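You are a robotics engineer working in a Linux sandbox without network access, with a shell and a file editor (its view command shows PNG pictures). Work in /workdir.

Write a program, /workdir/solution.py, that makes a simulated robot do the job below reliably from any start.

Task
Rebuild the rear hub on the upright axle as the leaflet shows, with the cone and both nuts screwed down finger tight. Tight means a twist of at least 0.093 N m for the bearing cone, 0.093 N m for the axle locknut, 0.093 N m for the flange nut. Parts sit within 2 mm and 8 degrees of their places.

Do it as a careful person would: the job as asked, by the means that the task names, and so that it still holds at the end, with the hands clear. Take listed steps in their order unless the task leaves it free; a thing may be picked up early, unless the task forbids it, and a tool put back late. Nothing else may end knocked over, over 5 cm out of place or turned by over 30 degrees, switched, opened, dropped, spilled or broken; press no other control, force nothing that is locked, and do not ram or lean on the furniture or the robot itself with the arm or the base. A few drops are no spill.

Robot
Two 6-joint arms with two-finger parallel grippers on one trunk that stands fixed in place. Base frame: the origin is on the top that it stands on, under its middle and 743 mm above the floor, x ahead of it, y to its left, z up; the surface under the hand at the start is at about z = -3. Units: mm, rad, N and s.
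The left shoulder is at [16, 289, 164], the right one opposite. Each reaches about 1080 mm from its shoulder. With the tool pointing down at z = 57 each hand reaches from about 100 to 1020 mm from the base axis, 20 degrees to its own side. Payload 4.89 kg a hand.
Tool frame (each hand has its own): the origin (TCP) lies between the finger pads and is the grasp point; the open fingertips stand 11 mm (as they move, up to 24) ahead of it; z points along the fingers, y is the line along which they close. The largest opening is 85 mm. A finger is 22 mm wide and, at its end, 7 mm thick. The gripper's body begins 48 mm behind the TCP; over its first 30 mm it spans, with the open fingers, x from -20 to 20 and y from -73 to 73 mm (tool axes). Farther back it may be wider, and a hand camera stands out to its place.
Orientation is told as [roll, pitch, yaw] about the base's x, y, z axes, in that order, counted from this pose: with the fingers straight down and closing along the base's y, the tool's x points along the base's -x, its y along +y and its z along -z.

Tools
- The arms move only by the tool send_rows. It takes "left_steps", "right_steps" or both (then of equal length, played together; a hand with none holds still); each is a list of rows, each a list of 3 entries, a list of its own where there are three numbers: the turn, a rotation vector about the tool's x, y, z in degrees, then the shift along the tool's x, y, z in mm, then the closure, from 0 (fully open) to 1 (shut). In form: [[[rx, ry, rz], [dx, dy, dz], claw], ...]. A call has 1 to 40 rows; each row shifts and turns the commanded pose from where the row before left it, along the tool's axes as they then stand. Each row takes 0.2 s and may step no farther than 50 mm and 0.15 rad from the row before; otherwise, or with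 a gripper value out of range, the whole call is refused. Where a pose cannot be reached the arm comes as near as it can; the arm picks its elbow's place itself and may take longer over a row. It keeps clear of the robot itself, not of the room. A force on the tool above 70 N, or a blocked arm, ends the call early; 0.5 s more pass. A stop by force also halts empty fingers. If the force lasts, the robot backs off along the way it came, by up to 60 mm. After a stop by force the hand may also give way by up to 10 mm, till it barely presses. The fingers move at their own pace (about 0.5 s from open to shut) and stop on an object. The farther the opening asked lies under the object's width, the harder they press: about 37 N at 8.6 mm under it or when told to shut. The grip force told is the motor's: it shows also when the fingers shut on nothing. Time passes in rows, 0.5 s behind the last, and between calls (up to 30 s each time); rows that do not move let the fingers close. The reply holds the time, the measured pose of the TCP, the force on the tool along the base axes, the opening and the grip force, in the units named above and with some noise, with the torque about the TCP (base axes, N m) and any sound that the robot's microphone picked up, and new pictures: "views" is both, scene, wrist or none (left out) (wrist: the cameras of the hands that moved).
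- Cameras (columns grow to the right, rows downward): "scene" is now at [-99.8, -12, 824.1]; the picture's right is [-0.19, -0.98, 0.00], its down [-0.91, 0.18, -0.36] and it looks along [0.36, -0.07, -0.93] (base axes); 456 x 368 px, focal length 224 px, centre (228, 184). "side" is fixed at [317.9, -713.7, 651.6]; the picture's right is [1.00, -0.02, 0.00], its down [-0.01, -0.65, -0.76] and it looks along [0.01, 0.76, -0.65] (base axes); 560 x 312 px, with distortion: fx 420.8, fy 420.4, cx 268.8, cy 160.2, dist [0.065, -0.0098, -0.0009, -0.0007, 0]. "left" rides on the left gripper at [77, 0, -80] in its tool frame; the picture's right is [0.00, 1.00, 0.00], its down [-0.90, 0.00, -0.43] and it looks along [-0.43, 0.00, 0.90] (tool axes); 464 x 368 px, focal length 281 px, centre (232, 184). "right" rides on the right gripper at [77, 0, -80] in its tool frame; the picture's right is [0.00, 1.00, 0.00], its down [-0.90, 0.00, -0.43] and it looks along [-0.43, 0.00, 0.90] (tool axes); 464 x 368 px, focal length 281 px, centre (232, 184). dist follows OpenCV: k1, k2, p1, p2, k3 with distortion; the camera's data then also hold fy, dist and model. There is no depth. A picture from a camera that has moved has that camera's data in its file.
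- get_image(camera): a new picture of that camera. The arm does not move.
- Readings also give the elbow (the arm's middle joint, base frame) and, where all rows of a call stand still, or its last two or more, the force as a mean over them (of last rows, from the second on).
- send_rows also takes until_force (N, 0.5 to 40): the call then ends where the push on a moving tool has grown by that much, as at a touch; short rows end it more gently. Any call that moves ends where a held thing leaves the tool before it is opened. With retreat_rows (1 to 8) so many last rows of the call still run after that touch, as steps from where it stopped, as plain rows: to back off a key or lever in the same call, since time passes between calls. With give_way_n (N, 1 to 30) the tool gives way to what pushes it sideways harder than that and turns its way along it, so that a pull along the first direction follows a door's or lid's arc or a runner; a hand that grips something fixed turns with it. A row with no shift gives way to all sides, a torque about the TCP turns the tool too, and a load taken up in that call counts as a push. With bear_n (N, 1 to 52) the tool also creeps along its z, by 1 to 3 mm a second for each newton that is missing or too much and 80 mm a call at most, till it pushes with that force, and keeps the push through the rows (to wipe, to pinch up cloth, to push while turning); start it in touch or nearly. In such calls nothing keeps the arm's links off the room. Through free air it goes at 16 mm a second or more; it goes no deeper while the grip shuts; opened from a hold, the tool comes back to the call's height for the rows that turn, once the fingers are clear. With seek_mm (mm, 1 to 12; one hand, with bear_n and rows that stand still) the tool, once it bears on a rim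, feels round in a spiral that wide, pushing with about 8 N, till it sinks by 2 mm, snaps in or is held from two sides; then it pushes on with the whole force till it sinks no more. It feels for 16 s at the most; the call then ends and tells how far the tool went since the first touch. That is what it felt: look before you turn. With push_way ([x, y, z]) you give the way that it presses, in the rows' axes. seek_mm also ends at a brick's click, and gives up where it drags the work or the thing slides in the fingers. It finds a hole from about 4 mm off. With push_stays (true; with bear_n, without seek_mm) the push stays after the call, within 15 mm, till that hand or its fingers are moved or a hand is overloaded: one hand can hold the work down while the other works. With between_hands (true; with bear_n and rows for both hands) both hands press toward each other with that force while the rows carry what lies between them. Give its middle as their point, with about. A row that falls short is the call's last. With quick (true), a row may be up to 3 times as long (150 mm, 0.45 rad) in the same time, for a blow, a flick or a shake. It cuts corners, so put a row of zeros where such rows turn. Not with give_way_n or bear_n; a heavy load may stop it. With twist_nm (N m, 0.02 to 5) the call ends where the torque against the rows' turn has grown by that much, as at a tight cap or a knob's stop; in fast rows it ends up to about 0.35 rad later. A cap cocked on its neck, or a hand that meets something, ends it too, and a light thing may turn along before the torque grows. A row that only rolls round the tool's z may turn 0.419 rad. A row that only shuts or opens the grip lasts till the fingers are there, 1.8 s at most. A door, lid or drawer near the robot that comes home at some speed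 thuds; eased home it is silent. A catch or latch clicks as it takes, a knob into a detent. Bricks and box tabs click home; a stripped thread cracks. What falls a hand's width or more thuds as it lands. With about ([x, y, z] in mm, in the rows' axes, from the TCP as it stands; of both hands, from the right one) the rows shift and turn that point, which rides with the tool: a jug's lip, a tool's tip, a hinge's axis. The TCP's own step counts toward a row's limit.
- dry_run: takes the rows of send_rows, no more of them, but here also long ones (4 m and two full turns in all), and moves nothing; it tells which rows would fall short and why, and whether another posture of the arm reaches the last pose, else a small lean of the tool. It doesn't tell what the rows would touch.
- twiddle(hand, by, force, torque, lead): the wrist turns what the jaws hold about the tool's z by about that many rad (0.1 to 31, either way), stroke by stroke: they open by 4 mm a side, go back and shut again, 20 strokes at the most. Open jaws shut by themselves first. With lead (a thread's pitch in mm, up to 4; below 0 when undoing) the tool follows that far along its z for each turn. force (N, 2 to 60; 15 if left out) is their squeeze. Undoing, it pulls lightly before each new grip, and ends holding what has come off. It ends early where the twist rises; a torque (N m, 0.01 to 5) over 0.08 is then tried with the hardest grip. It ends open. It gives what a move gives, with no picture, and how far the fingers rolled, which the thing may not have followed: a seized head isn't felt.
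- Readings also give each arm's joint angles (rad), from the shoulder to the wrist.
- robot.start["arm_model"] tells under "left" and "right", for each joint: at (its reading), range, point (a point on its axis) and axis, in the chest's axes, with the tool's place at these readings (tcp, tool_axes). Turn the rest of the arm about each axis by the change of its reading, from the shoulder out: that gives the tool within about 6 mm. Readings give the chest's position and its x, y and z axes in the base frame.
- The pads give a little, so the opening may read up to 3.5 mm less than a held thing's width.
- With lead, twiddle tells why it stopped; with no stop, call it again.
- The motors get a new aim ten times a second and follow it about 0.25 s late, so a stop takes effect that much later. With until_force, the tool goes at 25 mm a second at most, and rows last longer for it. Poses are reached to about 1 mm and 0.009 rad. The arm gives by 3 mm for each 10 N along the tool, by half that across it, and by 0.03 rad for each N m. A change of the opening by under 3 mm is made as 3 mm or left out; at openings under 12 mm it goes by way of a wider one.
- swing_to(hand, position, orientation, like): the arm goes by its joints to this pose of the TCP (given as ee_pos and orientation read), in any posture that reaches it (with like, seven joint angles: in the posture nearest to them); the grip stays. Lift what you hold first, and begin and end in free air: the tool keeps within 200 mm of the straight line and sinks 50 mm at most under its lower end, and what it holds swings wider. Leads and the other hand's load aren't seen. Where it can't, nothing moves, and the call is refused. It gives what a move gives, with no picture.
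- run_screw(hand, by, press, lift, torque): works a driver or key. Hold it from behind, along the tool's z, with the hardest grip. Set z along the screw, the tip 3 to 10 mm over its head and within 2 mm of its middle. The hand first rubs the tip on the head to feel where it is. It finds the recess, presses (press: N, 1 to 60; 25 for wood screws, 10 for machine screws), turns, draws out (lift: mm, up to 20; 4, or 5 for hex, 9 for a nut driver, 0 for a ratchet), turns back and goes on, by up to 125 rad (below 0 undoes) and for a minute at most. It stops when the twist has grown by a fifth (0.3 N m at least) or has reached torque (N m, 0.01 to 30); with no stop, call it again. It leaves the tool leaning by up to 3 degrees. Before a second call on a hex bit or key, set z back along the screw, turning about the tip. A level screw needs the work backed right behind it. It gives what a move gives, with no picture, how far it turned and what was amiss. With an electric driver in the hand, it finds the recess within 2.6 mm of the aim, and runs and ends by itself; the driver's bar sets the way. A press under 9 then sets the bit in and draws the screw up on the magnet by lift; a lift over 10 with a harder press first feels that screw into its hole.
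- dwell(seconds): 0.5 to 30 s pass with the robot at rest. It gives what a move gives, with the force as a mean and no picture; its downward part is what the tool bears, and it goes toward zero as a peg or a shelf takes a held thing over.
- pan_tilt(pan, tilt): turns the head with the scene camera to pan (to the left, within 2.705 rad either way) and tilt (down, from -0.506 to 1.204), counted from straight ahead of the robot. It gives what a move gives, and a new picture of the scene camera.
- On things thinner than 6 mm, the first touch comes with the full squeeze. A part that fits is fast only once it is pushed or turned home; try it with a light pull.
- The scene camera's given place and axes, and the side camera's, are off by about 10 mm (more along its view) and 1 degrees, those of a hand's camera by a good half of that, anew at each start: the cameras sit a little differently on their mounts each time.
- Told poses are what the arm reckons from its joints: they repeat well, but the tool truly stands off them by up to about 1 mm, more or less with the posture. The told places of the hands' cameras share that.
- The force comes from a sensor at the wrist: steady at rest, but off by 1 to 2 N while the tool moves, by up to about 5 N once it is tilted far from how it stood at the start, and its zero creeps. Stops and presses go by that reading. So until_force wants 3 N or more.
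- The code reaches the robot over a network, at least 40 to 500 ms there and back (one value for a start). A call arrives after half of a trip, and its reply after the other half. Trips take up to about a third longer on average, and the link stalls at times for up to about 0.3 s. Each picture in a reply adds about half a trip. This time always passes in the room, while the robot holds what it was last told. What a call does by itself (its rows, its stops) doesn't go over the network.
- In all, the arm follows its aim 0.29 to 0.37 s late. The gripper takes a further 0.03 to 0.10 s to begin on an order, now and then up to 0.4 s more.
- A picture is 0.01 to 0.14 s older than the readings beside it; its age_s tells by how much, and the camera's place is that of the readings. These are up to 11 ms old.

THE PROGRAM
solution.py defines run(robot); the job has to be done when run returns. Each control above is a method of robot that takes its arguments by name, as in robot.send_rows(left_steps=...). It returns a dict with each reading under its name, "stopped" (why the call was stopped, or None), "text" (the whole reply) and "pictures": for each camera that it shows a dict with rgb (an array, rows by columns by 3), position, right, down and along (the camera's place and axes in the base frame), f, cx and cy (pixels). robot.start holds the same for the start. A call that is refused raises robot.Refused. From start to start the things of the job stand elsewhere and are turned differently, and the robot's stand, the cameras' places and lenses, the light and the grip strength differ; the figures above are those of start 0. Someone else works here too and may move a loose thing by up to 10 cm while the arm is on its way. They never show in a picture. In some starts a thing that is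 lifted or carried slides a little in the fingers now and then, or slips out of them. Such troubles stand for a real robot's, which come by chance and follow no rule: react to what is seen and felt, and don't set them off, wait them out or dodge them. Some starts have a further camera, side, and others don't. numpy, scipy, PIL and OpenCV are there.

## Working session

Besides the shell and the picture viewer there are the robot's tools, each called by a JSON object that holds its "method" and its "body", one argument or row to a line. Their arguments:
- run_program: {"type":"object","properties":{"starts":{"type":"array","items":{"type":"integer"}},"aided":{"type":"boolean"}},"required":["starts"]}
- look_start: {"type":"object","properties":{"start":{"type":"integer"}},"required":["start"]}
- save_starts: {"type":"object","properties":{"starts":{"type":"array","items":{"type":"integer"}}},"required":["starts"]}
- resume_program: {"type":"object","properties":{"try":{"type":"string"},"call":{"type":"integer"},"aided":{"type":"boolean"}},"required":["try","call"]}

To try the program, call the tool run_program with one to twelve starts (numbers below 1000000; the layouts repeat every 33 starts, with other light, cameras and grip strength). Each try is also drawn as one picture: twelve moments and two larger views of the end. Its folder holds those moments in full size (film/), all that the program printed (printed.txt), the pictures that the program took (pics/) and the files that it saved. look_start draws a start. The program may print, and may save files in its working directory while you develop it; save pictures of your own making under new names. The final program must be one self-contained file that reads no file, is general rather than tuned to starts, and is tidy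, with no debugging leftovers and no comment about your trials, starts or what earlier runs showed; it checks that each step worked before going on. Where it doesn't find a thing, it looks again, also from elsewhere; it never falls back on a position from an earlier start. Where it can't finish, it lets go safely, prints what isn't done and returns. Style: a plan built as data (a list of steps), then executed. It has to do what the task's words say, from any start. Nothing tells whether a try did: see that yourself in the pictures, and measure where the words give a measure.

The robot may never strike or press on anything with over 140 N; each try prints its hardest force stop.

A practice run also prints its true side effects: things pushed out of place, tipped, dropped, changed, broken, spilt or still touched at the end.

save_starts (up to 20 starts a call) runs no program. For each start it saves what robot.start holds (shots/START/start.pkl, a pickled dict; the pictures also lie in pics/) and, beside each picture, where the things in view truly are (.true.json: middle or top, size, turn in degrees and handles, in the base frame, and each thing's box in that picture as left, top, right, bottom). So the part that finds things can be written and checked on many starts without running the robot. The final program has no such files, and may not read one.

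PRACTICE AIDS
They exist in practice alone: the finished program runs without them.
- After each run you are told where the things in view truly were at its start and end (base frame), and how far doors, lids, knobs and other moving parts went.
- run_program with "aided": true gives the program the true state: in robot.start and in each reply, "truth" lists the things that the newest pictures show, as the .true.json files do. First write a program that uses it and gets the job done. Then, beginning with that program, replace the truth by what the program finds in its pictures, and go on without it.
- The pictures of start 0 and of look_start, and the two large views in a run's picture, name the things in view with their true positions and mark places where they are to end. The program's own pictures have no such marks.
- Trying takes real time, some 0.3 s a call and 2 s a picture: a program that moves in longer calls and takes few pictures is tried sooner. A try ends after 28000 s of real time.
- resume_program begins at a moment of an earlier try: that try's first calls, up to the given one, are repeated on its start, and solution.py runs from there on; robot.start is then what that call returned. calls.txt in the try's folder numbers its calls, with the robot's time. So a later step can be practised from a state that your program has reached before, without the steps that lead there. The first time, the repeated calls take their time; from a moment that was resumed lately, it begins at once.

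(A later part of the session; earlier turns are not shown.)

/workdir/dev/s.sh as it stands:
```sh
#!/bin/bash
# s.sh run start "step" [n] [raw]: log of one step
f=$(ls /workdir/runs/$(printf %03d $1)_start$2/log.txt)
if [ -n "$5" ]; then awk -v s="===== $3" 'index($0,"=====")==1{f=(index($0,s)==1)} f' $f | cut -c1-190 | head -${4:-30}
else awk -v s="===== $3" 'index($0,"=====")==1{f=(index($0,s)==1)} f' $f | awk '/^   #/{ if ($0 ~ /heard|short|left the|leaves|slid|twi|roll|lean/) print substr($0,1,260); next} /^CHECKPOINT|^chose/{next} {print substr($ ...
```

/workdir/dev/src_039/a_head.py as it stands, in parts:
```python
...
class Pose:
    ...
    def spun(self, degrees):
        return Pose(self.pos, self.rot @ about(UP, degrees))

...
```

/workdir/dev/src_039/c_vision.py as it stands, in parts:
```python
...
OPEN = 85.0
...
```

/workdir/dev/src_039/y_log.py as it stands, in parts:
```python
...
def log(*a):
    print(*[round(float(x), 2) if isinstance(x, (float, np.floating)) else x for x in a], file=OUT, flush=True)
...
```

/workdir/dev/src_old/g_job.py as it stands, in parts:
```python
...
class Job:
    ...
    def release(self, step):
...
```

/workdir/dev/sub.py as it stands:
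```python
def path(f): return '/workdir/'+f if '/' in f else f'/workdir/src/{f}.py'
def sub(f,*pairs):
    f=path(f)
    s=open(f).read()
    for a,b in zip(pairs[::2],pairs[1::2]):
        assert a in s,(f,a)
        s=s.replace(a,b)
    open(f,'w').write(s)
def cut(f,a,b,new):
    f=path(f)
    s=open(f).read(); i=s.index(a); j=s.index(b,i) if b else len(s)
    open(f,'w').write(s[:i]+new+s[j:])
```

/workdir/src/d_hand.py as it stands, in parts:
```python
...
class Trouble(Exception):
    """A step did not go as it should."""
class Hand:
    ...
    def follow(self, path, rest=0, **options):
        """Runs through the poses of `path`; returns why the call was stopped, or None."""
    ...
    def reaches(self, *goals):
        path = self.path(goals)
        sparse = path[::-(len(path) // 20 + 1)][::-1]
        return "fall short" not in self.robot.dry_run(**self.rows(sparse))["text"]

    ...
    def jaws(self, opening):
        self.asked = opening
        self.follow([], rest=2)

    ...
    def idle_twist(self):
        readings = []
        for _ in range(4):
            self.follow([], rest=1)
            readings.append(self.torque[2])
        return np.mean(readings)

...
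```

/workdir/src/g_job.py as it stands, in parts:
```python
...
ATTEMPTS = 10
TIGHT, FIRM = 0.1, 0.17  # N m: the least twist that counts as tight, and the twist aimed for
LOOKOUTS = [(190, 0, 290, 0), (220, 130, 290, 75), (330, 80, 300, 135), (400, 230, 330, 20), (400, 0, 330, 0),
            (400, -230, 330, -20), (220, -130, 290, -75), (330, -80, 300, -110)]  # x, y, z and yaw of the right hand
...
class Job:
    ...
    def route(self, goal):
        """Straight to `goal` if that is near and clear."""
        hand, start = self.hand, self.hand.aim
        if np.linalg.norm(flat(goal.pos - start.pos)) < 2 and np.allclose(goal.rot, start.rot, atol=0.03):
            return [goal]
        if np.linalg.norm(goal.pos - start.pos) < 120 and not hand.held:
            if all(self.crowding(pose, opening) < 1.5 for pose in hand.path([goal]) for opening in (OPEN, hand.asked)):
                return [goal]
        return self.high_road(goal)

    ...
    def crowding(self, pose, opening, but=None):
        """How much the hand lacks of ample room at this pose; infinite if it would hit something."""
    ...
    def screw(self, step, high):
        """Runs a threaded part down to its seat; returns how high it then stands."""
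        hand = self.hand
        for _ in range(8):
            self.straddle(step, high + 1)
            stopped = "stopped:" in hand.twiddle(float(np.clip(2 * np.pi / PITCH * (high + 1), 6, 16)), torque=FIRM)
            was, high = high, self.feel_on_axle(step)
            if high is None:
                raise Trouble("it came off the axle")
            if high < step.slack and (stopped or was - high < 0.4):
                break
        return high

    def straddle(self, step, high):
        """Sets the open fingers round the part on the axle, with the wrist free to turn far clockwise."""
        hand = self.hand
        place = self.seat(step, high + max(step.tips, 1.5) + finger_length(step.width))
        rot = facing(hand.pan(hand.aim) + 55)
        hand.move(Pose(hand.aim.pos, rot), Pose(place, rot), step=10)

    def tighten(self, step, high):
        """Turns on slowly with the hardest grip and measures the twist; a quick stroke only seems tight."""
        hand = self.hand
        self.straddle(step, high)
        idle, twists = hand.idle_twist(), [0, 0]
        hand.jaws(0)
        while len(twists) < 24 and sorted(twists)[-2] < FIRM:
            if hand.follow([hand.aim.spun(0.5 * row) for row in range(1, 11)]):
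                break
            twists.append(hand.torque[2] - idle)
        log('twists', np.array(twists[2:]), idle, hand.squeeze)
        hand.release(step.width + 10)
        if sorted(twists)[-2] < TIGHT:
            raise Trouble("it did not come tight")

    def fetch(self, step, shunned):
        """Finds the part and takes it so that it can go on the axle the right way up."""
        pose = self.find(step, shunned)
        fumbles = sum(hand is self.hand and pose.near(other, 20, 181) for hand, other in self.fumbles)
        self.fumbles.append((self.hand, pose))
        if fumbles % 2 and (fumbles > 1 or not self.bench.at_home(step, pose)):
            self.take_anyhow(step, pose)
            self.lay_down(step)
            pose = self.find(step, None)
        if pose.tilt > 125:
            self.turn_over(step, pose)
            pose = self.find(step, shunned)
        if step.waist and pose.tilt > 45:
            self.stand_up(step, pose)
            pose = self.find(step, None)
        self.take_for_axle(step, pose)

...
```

{"method": "resume_program", "body": {
  "try": "039_start204",
  "call": 246,
  "aided": true
}}

```text
start 204: the program ran to its end; ended at 1146 s after 146 calls; force stops 0; side effects: none; picture: runs/044_start204/film.png
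truly, at the start (base frame, mm): hub shell middle [330.0, 239.0, 44.0], turned -88.0 degrees; freehub body middle [169.0, 161.0, 13.0], turned 138.0 degrees; wide shim middle [235.0, 246.0, 13.0], turned -88.0 degrees; ball cage middle [237.0, 174.0, 16.0], turned -88.0 degrees; dust seal middle [239.0, 108.0, 15.0], turned -88.0 degrees; ball cage middle [358.0, -161.0, 16.0], turned -89.0 degrees; dust seal middle [360.0, -297.0, 15.0], turned -89.0 degrees; axle spacer middle [298.0, -162.0, 16.0], turned -89.0 degrees; thin washer middle [299.0, -230.0, 13.0], turned -89.0 degrees; thin washer middle [300.0, -298.0, 13.0], turned -89.0 degrees; serrated washer middle [239.0, -231.0, 14.0], turned -89.0 degrees; bearing cone middle [175.0, -213.0, 4.0], turned -165.0 degrees; axle locknut middle [238.0, -163.0, 15.0], turned -89.0 degrees; flange nut middle [240.0, -299.0, 18.0], turned -89.0 degrees; hub leaflet middle [554.0, -26.0, 128.0], turned -87.0 degrees; club jersey middle [418.0, -519.0, 31.0], its own corners (two of the hem, then the upper outer ends) [[338.0, -517.0, -3.0], [413.0, -496.0, -3.0], [438.0, -617.0, -4.0], [355.0, -448.0, -2.0]], the middle of its top edge [512.0, -568.0, -3.0], 17% lying open
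truly, at the end (base frame, mm): hub shell middle [288.0, -33.0, 83.0], turned -121.0 degrees; freehub body middle [289.0, -33.0, 133.0], turned 113.0 degrees; wide shim middle [288.0, -33.0, 114.0], turned -117.0 degrees; ball cage middle [289.0, -32.0, 50.0], turned -118.0 degrees; dust seal middle [289.0, -32.0, 40.0], turned 179.0 degrees; ball cage middle [289.0, -33.0, 145.0], turned -132.0 degrees; dust seal middle [360.0, -297.0, 15.0], turned -89.0 degrees; axle spacer middle [298.0, -162.0, 16.0], turned -89.0 degrees; thin washer middle [299.0, -230.0, 13.0], turned -89.0 degrees; thin washer middle [300.0, -298.0, 13.0], turned -89.0 degrees; serrated washer middle [239.0, -231.0, 14.0], turned -89.0 degrees; bearing cone middle [289.0, -33.0, 154.0], turned 153.0 degrees; axle locknut middle [238.0, -163.0, 15.0], turned -89.0 degrees; flange nut middle [240.0, -299.0, 18.0], turned -89.0 degrees; axle stand middle [289.0, -33.0, 96.0], turned -88.0 degrees; nut board middle [299.0, -230.0, 5.0], turned -89.0 degrees
0 2 0 4 0 1 2 3 3 3 3 4 3
1 2 1 2 2 3 2 3 1 2 2 3 3
2 2@-8 2@-23 2@-38 2@-53 1@-68 1@-83 0@-98 4@-113 4@-128 8@-143
0 9@-147 9@-152 17@-157 18@-162 24@-165 17@-168 14@-170 12@-171 13@-172 15@-173 13@-174 15@-174 19@-175 29@-177 17@-178 22@-179 13@-180 11@-180 11@180 21@179 20@178 22@177
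1 14 21 25 30@175 25 19 11 12 20 30@172 30 25 17 15 15 23@169 19 21 18 17 14 18@166
2 26 18 11 15@165 26 28 25 22 10 12@163 21 22 24 25 18 13@161 17 28 31 26 20 13@159
3 30 21 19 12@157 11 18 30 22 15 18@156 14 18 28 30 23 19@154 14 13 23 28 21 20@153
153.0
```

{"method": "resume_program", "body": {
  "try": "039_start210",
  "call": 251,
  "aided": true
}}

```text
start 210: the program ran to its end; ended at 984 s after 72 calls; force stops 0; side effects: none; picture: runs/045_start210/film.png
truly, at the start (base frame, mm): hub shell middle [337.0, 321.0, 44.0], turned -83.0 degrees; freehub body middle [215.0, 95.0, 13.0], turned 88.0 degrees; wide shim middle [242.0, 320.0, 13.0], turned -83.0 degrees; ball cage middle [251.0, 248.0, 15.0], turned -83.0 degrees; dust seal middle [259.0, 183.0, 15.0], turned -83.0 degrees; ball cage middle [396.0, -86.0, 15.0], turned -84.0 degrees; dust seal middle [409.0, -221.0, 15.0], turned -84.0 degrees; axle spacer middle [336.0, -92.0, 16.0], turned -84.0 degrees; thin washer middle [343.0, -160.0, 13.0], turned -84.0 degrees; thin washer middle [350.0, -227.0, 13.0], turned -84.0 degrees; serrated washer middle [283.0, -166.0, 13.0], turned -84.0 degrees; bearing cone middle [241.0, -188.0, 4.0], turned 156.0 degrees; axle locknut middle [276.0, -98.0, 15.0], turned -84.0 degrees; flange nut middle [290.0, -233.0, 18.0], turned -84.0 degrees; hub leaflet middle [608.0, 34.0, 128.0], turned -81.0 degrees; club jersey middle [493.0, -425.0, 31.0], its own corners (two of the hem, then the upper outer ends) [[413.0, -431.0, -3.0], [486.0, -403.0, -3.0], [522.0, -521.0, -4.0], [425.0, -360.0, -2.0]], the middle of its top edge [591.0, -466.0, -3.0], 17% lying open
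truly, at the end (base frame, mm): hub shell middle [321.0, 47.0, 82.0], turned -106.0 degrees; freehub body middle [321.0, 47.0, 132.0], turned 66.0 degrees; wide shim middle [321.0, 47.0, 113.0], turned -127.0 degrees; ball cage middle [321.0, 47.0, 49.0], turned -121.0 degrees; ball cage middle [321.0, 47.0, 144.0], turned -119.0 degrees; dust seal middle [409.0, -221.0, 15.0], turned -84.0 degrees; axle spacer middle [336.0, -92.0, 16.0], turned -84.0 degrees; thin washer middle [343.0, -160.0, 13.0], turned -84.0 degrees; thin washer middle [350.0, -227.0, 13.0], turned -84.0 degrees; serrated washer middle [283.0, -166.0, 13.0], turned -84.0 degrees; bearing cone middle [321.0, 47.0, 153.0], turned 93.0 degrees; axle locknut middle [276.0, -98.0, 15.0], turned -84.0 degrees; flange nut middle [290.0, -233.0, 18.0], turned -84.0 degrees; axle stand middle [321.0, 47.0, 96.0], turned -83.0 degrees; nut board middle [343.0, -160.0, 5.0], turned -84.0 degrees; shell board middle [300.0, 256.0, 5.0], turned -83.0 degrees
0 -1 2 0 0 1 1 2 2 1 0 -1 0
1 -1 1 2 1 0 -1 0 0 0 -1 2 -1
2 -1@-61 -2@-76 -2@-90 1@-106 1@-120 2@-135 0@-150 -1@-165 1@-179 2@166 9@151
0 6@146 5@141 3@137 5@132 6@128 4@126 1@126 5@125 7@123 8@119 9@115 5@111 10@106 4@102 6@101 7@99 7@98 3@97 3@97 4@96 6@95 8@93
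93.0
```

```bash
cd /workdir; grep -il "crack" runs/04[0-5]*/log.txt; grep -ih "sound\|heard" runs/039*/log.txt runs/04[0-5]*/log.txt | sed 's/.*\(sound\|heard\)/\1/' | sort | uniq -c | sort -rn | head; dev/s.sh 39 200 "flange nut" 90 raw | cut -c1-200 | head -75; cat dev/sub.py dev/cp.sh
```

```text
      1 heard: thud stopped in row 9 (right hand): the held thing left the tool; the commanded pose is now the measured one
      1 heard: thud stopped in row 9 (left hand): the held thing left the tool; the commanded pose is now the measured one
===== flange nut
CHECKPOINT 13 476
   # 477 l 1502.6 [268.3 -47.1 230.8] F [ 0.2  0.1 -1.4] Tz -0.01 o 33.6 0.1
   # 478 l 1505.7 [257.4 -35.7 234.1] F [ 0.3  0.  -1.1] Tz 0.0 o 85.2 0.0
   # 479 l 1510.7 [256.6 -57.4 234. ] F [ 0.4  0.1 -1.2] Tz 0.0 o 85.2 0.1
axlecheck [-0.39  0.08  0.  ] 0.5
   # 480 dry True [ 147.02 -312.03   68.95] -100.0
chose -100.0 0.0 0.5 0.7 0.7
   # 481 l 1519.4 [ 147.  -312.2   69.2] F [ 1.   0.2 -0.5] Tz 0.0 o 85.2 0.0
   # 482 dry False [ 147.02 -312.03   68.95] -180.0
   # 483 dry True [ 147.02 -312.03   68.95] -160.0
chose -160.0 0.0 1.25 1.49 1.32
   # 484 l 1521.6 [ 147.  -312.3   69.2] F [ 0.8 -0.6 -0.6] Tz 0.01 o 85.2 0.0 left hand out of reach, approached as far as the arm can: row 3 (row 3: the arm would meet the other arm; short
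   # 485 l 1522.9 [ 147.  -312.3   69.2] F [ 0.5 -0.4 -0.8] Tz 0.01 o 85.2 0.1 left hand out of reach, approached as far as the arm can: row 2 (row 2: the arm would meet the other arm; short
TROUBLE the left hand did not get to its place: fell short
   # 486 l 1524.3 [ 146.9 -312.3   69.2] F [ 0.4 -0.1 -0.6] Tz 0.01 o 85.2 0.1
   # 487 l 1525.5 [ 147.  -312.3   69.2] F [ 0.6 -0.1 -0.8] Tz 0.01 o 85.2 0.2
   # 488 dry True [330. 150. 400.] 0.0
   # 489 l 1532.6 [328.8 150.5 400.5] F [ 0.4  0.2 -0.7] Tz 0.0 o 85.2 0.0
   # 490 l 1533.9 [328.8 150.4 400.5] F [ 0.2  0.6 -0.9] Tz 0.0 o 85.2 0.1
   # 491 l 1537.5 [256.7 -36.6 234.4] F [ 0.4  0.1 -0.4] Tz 0.01 o 85.2 0.2
   # 492 l 1542.3 [257.1 -57.6 234. ] F [ 0.8  0.9 -1. ] Tz 0.0 o 85.2 0.1
axlecheck [-0.28 -0.32  0.  ] 0.56
   # 493 dry True [ 147.02 -312.03   68.95] -100.0
chose -100.0 0.0 0.5 0.7 0.7
   # 494 l 1551.1 [ 146.9 -312.2   69.6] F [ 0.1 -0.4 -0.7] Tz 0.01 o 85.2 0.1
   # 495 dry False [ 147.02 -312.03   68.95] -0.0
   # 496 dry True [ 147.02 -312.03  118.95] -180.0
chose -180.0 0.0 1.01 1.82 1.69
   # 497 l 1553.4 [ 147.  -312.2   72.9] F [-0.1  0.2 -1.3] Tz -0.02 o 85.2 0.1 left hand out of reach, approached as far as the arm can: row 4 (row 4: the arm would meet the other arm; shor
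TROUBLE the left hand did not get to its place: fell short
   # 498 l 1554.8 [ 147.  -312.2   72.8] F [ 0.   0.2 -1. ] Tz -0.01 o 85.2 0.1
   # 499 l 1556.0 [ 147.  -312.2   72.8] F [ 0.2  0.  -1. ] Tz -0.02 o 85.2 0.1
   # 500 dry True [330. 150. 400.] 0.0
   # 501 l 1563.2 [332.2 149.9 399.2] F [ 0.3 -0.8 -0.6] Tz -0.01 o 85.2 0.1
   # 502 l 1564.4 [332.3 149.8 399.2] F [ 0.5 -0.6 -0.8] Tz 0.0 o 85.2 0.2
   # 503 l 1568.0 [257.3 -36.5 233.3] F [ 0.7  0.1 -0.5] Tz 0.0 o 85.2 0.0
   # 504 l 1572.9 [257.6 -57.8 233. ] F [-0.1 -0.4 -1.2] Tz -0.01 o 85.2 0.1
axlecheck [-0.5  -0.18  0.  ] 0.54
   # 505 dry True [ 147.02 -312.03   68.95] -100.0
chose -100.0 0.0 0.5 0.7 0.7
   # 506 l 1581.6 [ 147.3 -312.4   69.4] F [ 0.5  0.1 -0.5] Tz 0.01 o 85.2 0.2
   # 507 dry False [ 147.02 -312.03   68.95] -0.0
   # 508 dry True [ 147.02 -312.03  188.95] 40.0
chose 40.0 0.0 1.7 1.96 1.69
   # 509 l 1590.6 [ 147.1 -312.4  189. ] F [ 0.4  0.  -0.6] Tz 0.01 o 85.2 0.1
peg [-0.04 -0.27  0.09] 0.61
   # 510 dry True [ 146.99 -312.3    36.04] -95.59
chose -95.59 0.0 0.0 0.44 0.44
   # 511 l 1599.7 [ 147.8 -312.8   53. ] F [-0.4 -0.3 -0.5] Tz 0.02 o 27.2 0.1
still there [ 0.36 -0.09  0.  ] 0.61
   # 512 l 1601.7 [ 147.7 -312.3   39.9] F [-0.1 -0.4 -0.4] Tz 0.0 o 27.2 0.1
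   # 513 l 1603.6 [ 147.4 -312.1   36. ] F [ 0.2 -0.1 -0.7] Tz 0.0 o 27.2 0.1
   # 514 l 1605.0 [ 147.3 -312.1   36. ] F [ 0.1  0.  -0.4] Tz 0.0 o 19.2 0.1
   # 515 l 1606.5 [ 147.3 -312.1   36. ] F [ 0.3 -0.1 -0.4] Tz 0.0 o 14.8 28.0
grasped 14.8 28.0
   # 516 l 1608.3 [ 147.4 -312.2   50.8] F [ 0.6 -0.4 -1.8] Tz -0.01 o 14.8 28.2
   # 517 dry True [267.58 -46.85 213.3 ] -0.0
chose -0.0 0.23 0 0.0 0.0
   # 518 l 1615.2 [268.2 -47.4 239.9] F [ 0.3 -0.6 -0.8] Tz 0.0 o 14.8 28.1
   # 519 l 1617.1 [268.  -47.  223.5] F [ 0.6 -0.1 -1.2] Tz 0.0 o 14.8 28.7
   # 520 l 1618.3 [268.  -47.  223.5] F [ 0.3 -0.2 -1.3] Tz 0.01 o 14.8 28.2
   # 521 l 1619.6 [267.2 -47.2 222.4] F [ 0.5 -0.3 -0.7] Tz 0.0 o 14.8 27.6
   # 522 l 1620.8 [267.2 -47.2 222.4] F [ 0.4 -0.1 -0.5] Tz 0.0 o 14.8 28.3
   # 523 l 1623.3 [267.8 -46.6 214.8] F [-0.1 -0.6 -1. ] Tz 0.01 o 14.8 29.0
entered [ 0.11  0.3  -5.  ]
   # 524 l 1625.0 [267.8 -46.9 211.7] F [-0.2 -0.1 -0.5] Tz 0.0 o 14.8 28.7 stopped in row 5 (left hand): the force on the tool changed by as much as was asked; the commanded pose now lies o
down [0.11 0.   6.4 ] [-0.2 -0.1 -0.5]
   # 525 l 1626.4 [267.8 -46.9 211.6] F [-0.2  0.3 -1.1] Tz 0.0 o 25.2 0.1
   # 526 l 1627.7 [267.7 -46.6 225.2] F [ 0.1 -0.2 -1.2] Tz -0.03 o 25.2 0.1
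   # 527 l 1629.1 [267.7 -46.6 225.1] F [-0.2 -0.3 -1.5] Tz -0.02 o 12.4 0.1
   # 528 l 1632.4 [267.7 -46.8 218.2] F [ 0.   0.7 -0.1] Tz 0.0 o 12.4 0.0 stopped in row 13 (left hand): the force on the tool changed by as much as was asked; the commanded pose now lies o
felt 5.86 [ 0.   0.7 -0.1] 12.4
   # 529 l 1633.6 [267.7 -46.9 222.3] F [ 0.3 -0.4 -1.3] Tz -0.02 o 12.4 0.0
   # 530 l 1635.1 [267.8 -46.9 222.3] F [-0.1 -0.4 -1.6] Tz -0.02 o 25.2 0.0
def path(f): return '/workdir/'+f if '/' in f else f'/workdir/src/{f}.py'
def sub(f,*pairs):
    f=path(f)
    s=open(f).read()
    for a,b in zip(pairs[::2],pairs[1::2]):
        assert a in s,(f,a)
        s=s.replace(a,b)
    open(f,'w').write(s)
def cut(f,a,b,new):
    f=path(f)
    s=open(f).read(); i=s.index(a); j=s.index(b,i) if b else len(s)
    open(f,'w').write(s[:i]+new+s[j:])
#!/bin/bash
# cp.sh rundir name : writes dev/blob.py
python3 - "$@" <<'P'
import sys,base64,pickle
b=open(f'/workdir/runs/{sys.argv[1]}/cp_{sys.argv[2]}.pkl','rb').read()
open('/workdir/dev/blob.py','w').write(f'\nBLOB={base64.b64encode(b)!r}\n'); print('call',pickle.loads(b)['call'])
P
```

```bash
cd /workdir; python3 - <<'EOF'
import sys; sys.path.insert(0,'dev')
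from sub import *
sub('g_job','TIGHT, FIRM = 0.1, 0.17  # N m: the least twist that counts as tight, and the twist aimed for\n',
'TIGHT = 0.093  # N m\nAMPLE = 1.5  # N m: the twist beyond that, summed over the readings, at which a part is left alone\n',
'torque=FIRM)','torque=0.17)',
'''            if all(self.crowding(pose, opening) < 1.5 for pose in hand.path([goal]) for opening in (OPEN, hand.asked)):
                return [goal]
''','''            crowding = max(self.crowding(pose, opening) for pose in hand.path([goal]) for opening in (OPEN, hand.asked))
            if crowding < 1.5 and hand.reaches(goal):
                return [goal]
''')
cut('g_job','    def tighten(','    def fetch(','''    def tighten(self, step, high):
        """Turns on slowly with the hardest grip and measures the twist; a quick stroke only seems tight."""
        hand, surplus = self.hand, 0.0
        for _ in range(6):
            self.straddle(step, high)
            idle = hand.idle_twist()
            hand.jaws(0)
            for _ in range(22):
                if surplus > AMPLE or hand.follow([hand.aim.spun(0.5 * row) for row in range(1, 11)]):
                    break
                surplus += max(hand.torque[2] - idle - TIGHT, 0)
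            log('twists', surplus, idle, hand.squeeze, hand.torque[2])
            hand.release(step.width + 10)
            if surplus > AMPLE:
                break
        if surplus < AMPLE / 10:
            raise Trouble("it did not come tight")

''')
EOF
sed -n 195,275p src/g_job.py; cat src/f_bench.py
```

```text
        if fit.match < max([chance, *rivals]) + 0.03 or pose.tilt > shape.steepest:
            return None
        if pose.tilt > 90 and not step.one_way:
            pose = shape.flipped(pose)
        tilt = min((pose.tilt, 0, 180), key=lambda level: abs(level - pose.tilt) or 110 / shape.radius)
        level = Pose(middle, about(UP, heading(pose.axis)) @ about(Y, tilt))
        if shape.flats:
            level = level.spun(heading(pose.rot[:, 0] @ level.rot))
        return refine(views, shape, level @ Pose(-shape.centre), [1, 1, 1, 0, 0, 0], reaches=(2, 1.5)).pose

    def scan(self):
        """Pictures of the whole bench, under the names of the hand and the lookout."""
        hand, views = self.hand, {}
        hand.asked = OPEN
        for x, y, z, yaw in LOOKOUTS:
            pose = Pose(np.array([x, -hand.side * y, z]), facing(-hand.side * yaw))
            with suppress(OutOfReach):
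                views[hand.name, x, y] = hand.look(*self.route(self.choose([(0, pose)], OPEN)))
        return views

    def guesses(self, step):
        """Where to look for a part: where it was last seen, then wherever either hand sees its like."""
        bench, tried = self.bench, []
        if step in bench.places:
            yield bench.places[step]
            del bench.places[step]
        for name in ("right", "left"):
            self.use(name)
            views = self.scan()
            bench.follow_boards(views.values())
            for fit in bench.sightings(step, list(views.values()), [self.first_scan.get(key) for key in views]):
                middle = fit.pose.out(step.shape.centre)
                if all(np.linalg.norm(middle - other) > 5 for other in tried):
                    log('guess', middle, fit.pose.tilt, fit.match, truth(self, step, middle))
                    tried.append(middle)
                    yield fit.pose

    def find(self, step, shunned):
        """Measures the part with the hand that is to take it."""
        for guess in self.guesses(step):
            for name in self.hands_for(step, guess.pos, shunned):
                self.use(name)
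                with suppress(OutOfReach):
                    pose = self.inspect(step, guess)
                    if pose is None:
                        break
                    self.bench.places[step] = pose
                    return pose
        raise Trouble("it was not found")

    # ------------------------------------------------------------ taking and laying down

    def grips(self, step, pose, leans, heights, width):
        """Options for holding the part, with the hand leaning so against its axis and the fingertips so high on it."""
        options = []
        for spin, (rank, lean) in product(range(0, 360, 15), enumerate(leans)):
            rot = pose.rot @ facing(spin, lean)
            askew = abs(wrap(spin - 30, 60)) if step.shape.flats else 0
            cost = 1.5 * rank + (askew / 15) ** 3 + 3 * abs(rot[2, 1]) + 30 * max(0, rot[2, 2] + 0.7)
            offsets = [(0, -8 * np.sign(lean))] if step.lean else [(0, 0), (1.5, -4), (1.5, 4)]
            if abs(rot[2, 1]) < 0.4:
                options += [(cost + 2 * higher + aside,
                             Pose(pose.out(tips * UP) - rot @ (across, 0, finger_length(width)), rot))
                            for higher, tips in enumerate(heights) for aside, across in offsets]
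        return options

    def grasp(self, step, pose, options, width):
        """Shuts the fingers on the part; returns the way out."""
        hand, shape = self.hand, step.shape
        grip = self.choose(options, width + 12, step)
        way = unit(UP - grip.rot[2, 1] * grip.rot[:, 1])
        top = pose.out(shape.centre)[2] + shape.half_height(-pose.rot)
        dip = top - hand.fingers(grip, width)[:, 2].min()
        hand.asked, hand.width = width + 12, width
        view = hand.look(*self.route(grip.shifted((dip + 10) * way)))
        if not self.at_axle(grip):
            fit = refine([view], shape, pose, [1, 1, 0, 0, 0, 0])
            log('still there', fit.pose.pos - pose.pos, fit.match)
            if fit.match < 0.25:
                raise Trouble("it has moved")
        # A part so thin that the fingers barely pass it is taken from the floor that it lies on.
# ---------------------------------------------------------------- the bench


def from_column(beside, above):
    """The distance from a thing that stands on the table, given how far a point is beside and above it."""
    return np.hypot(np.maximum(beside, 0), np.maximum(above, 0)) + np.minimum(np.maximum(beside, above), 0)


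# Top and radius of the robot's own parts that stand on the table: the mast and the arms' bases.
ROBOT_POSTS = [((15, 0, 15), 60), ((15, 0, 190), 42), ((-50, 0, 900), 40), ((60, 420, 235), 70), ((60, -420, 235), 70)]
PARKED_SHOULDER = {"left": ((-40, 325, 600), 70), "right": ((-40, -325, 600), 70)}


class Bench:
    """What is known of where things stand."""

    def __init__(self):
        self.table, self.plate, self.leaflet, self.idle_arm = -5.0, None, None, None
        self.boards, self.places, self.fitted = {}, {}, {}

    def slabs(self):
        return [(BOARD, pose) for pose in self.boards.values()] + [(PLATE, self.plate)]

    def home(self, step):
        return self.boards[step.board] @ Pose(np.array(step.home, float))

    def at_home(self, step, pose):
        return not step.loose and pose.near(self.home(step), 5, 181)

    def pegs(self):
        """Shoulder and radius of each peg."""
        return [(self.home(step).pos, 0.7 * step.shape.radius) for step in PLAN
                if step.home[2] and step.board in self.boards]

    def follow_boards(self, views):
        """Notes where the boards and the parts on their pegs are now, in case they have been pushed."""
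        on_pegs = [step for step, pose in self.places.items() if self.at_home(step, pose)]
        for name, pose in self.boards.items():
            near = sorted(views, key=lambda view: np.linalg.norm(view.project(pose.pos) - view.middle))[:3]
            fit = refine(near, BOARD, slide(near, BOARD, pose, grid(24, 1.5)).pose, [3, 3, 0, 0, 0, 3])
            log('board', fit.pose.pos - pose.pos, fit.pose.yaw - pose.yaw, fit.match)
            if fit.match > 0.4 and not fit.pose.near(pose, 2.5, 1.5):
                self.boards[name] = fit.pose
        self.places.update({step: self.home(step) for step in on_pegs})

    def things_at(self, place, but):
        """Shape and pose of each known thing that takes up this place."""
        things = [(step.shape, pose) for step, pose in self.places.items() if step is not but]
        things += [(ring(radius, 0, PEG), Pose(shoulder - PEG * UP)) for shoulder, radius in self.pegs()]
        return [(shape, pose) for shape, pose in things if np.linalg.norm(flat(pose.pos - place)) < 1.3 * shape.radius]

    def bare_axle(self):
        """The part of the axle's end that can be seen."""
        return axle_end(min([60] + [AXLE_HEIGHT - step.seat - step.shape.height for step in self.fitted]))

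    def sightings(self, step, views, earlier=()):
        """The likeliest poses of the part in these pictures, lying free or on top of something."""
        shape, (depth, half, height) = step.shape, LEAFLET
        for view in views:
            view.ignore(self.leaflet.out([(up * depth, side * half, up * height) for up in (0, 1) for side in (1, -1)]))
            for other, pose in self.fitted.items():
                view.ignore(pose.out(other.shape.rims[0]))
        parts = [(pose.out(other.shape.height * UP), other.shape.radius)
                 for other, pose in self.places.items() if other is not step]
        bare = [peg for peg in self.pegs() if all(np.linalg.norm(flat(peg[0] - top)) > 5 for top, _ in parts)]
        known = [(self.plate.pos, 24), *parts, *bare, *ROBOT_POSTS]
        free = [(at_height(place, self.table), plainness + bonus)
                for old, bonus in [((), 0)] + [(earlier, 0.3)] * any(earlier)
                for place, plainness in blots(views, old, shape, self.table + 5 + shape.height / 2, known)]
        return ranked(sightings(views, shape, free, (0, 4.5, 9, 17))[:8]
                      + sightings(views, shape, [(top, 0) for top, _ in parts + bare], (-2, 0.5, 3))[:2])

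    def posts(self, but):
        """Top and radius of everything that counts as an upright cylinder."""
        yield at_height(self.plate.pos, self.table + AXLE_HEIGHT), 5
        yield at_height(self.plate.pos, self.table + 34), 30
        yield from ((shoulder + 2 * UP, radius) for shoulder, radius in self.pegs())
        yield from [*ROBOT_POSTS, PARKED_SHOULDER[self.idle_arm]]
        for step, pose in {**self.places, **self.fitted}.items():
            if step is not but:
                shape = step.shape
                yield (pose.out(shape.centre) + shape.half_height(-pose.rot) * UP,
                       np.hypot(shape.radius, shape.height / 2 * np.sin(np.radians(pose.tilt))))

    def room(self, points, but=None):
        """How far each point is from the nearest obstacle."""
        tops, radii = (np.array(column)[:, None] for column in zip(*self.posts(but)))
        gaps = [points[:, 2] - self.table,
                *from_column(np.linalg.norm(flat(points - tops), axis=2) - radii, (points - tops)[..., 2])]
        for slab, pose in self.slabs():
            local = pose.into(points)
            gaps.append(from_column((np.abs(local[:, :2]) - slab.half).max(1), local[:, 2]))
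        (x, y, z), (depth, half, height) = self.leaflet.into(points).T, LEAFLET
        gaps.append(np.max([(z * depth - x * height) / np.hypot(depth, height), np.abs(y) - half, z - height], 0))
        return np.min(gaps, 0)

    def free_spots(self, but):
        """The flat places with the most room around them, and that room."""
        spots = np.vstack([grid(150, 30) + [290, 0, self.table], [self.home(s).pos for s in PLAN if not s.home[2]]])
        room = self.room(spots + 60 * UP, but)
        return [(spots[index], room[index]) for index in np.argsort(-room)[:16]]
```

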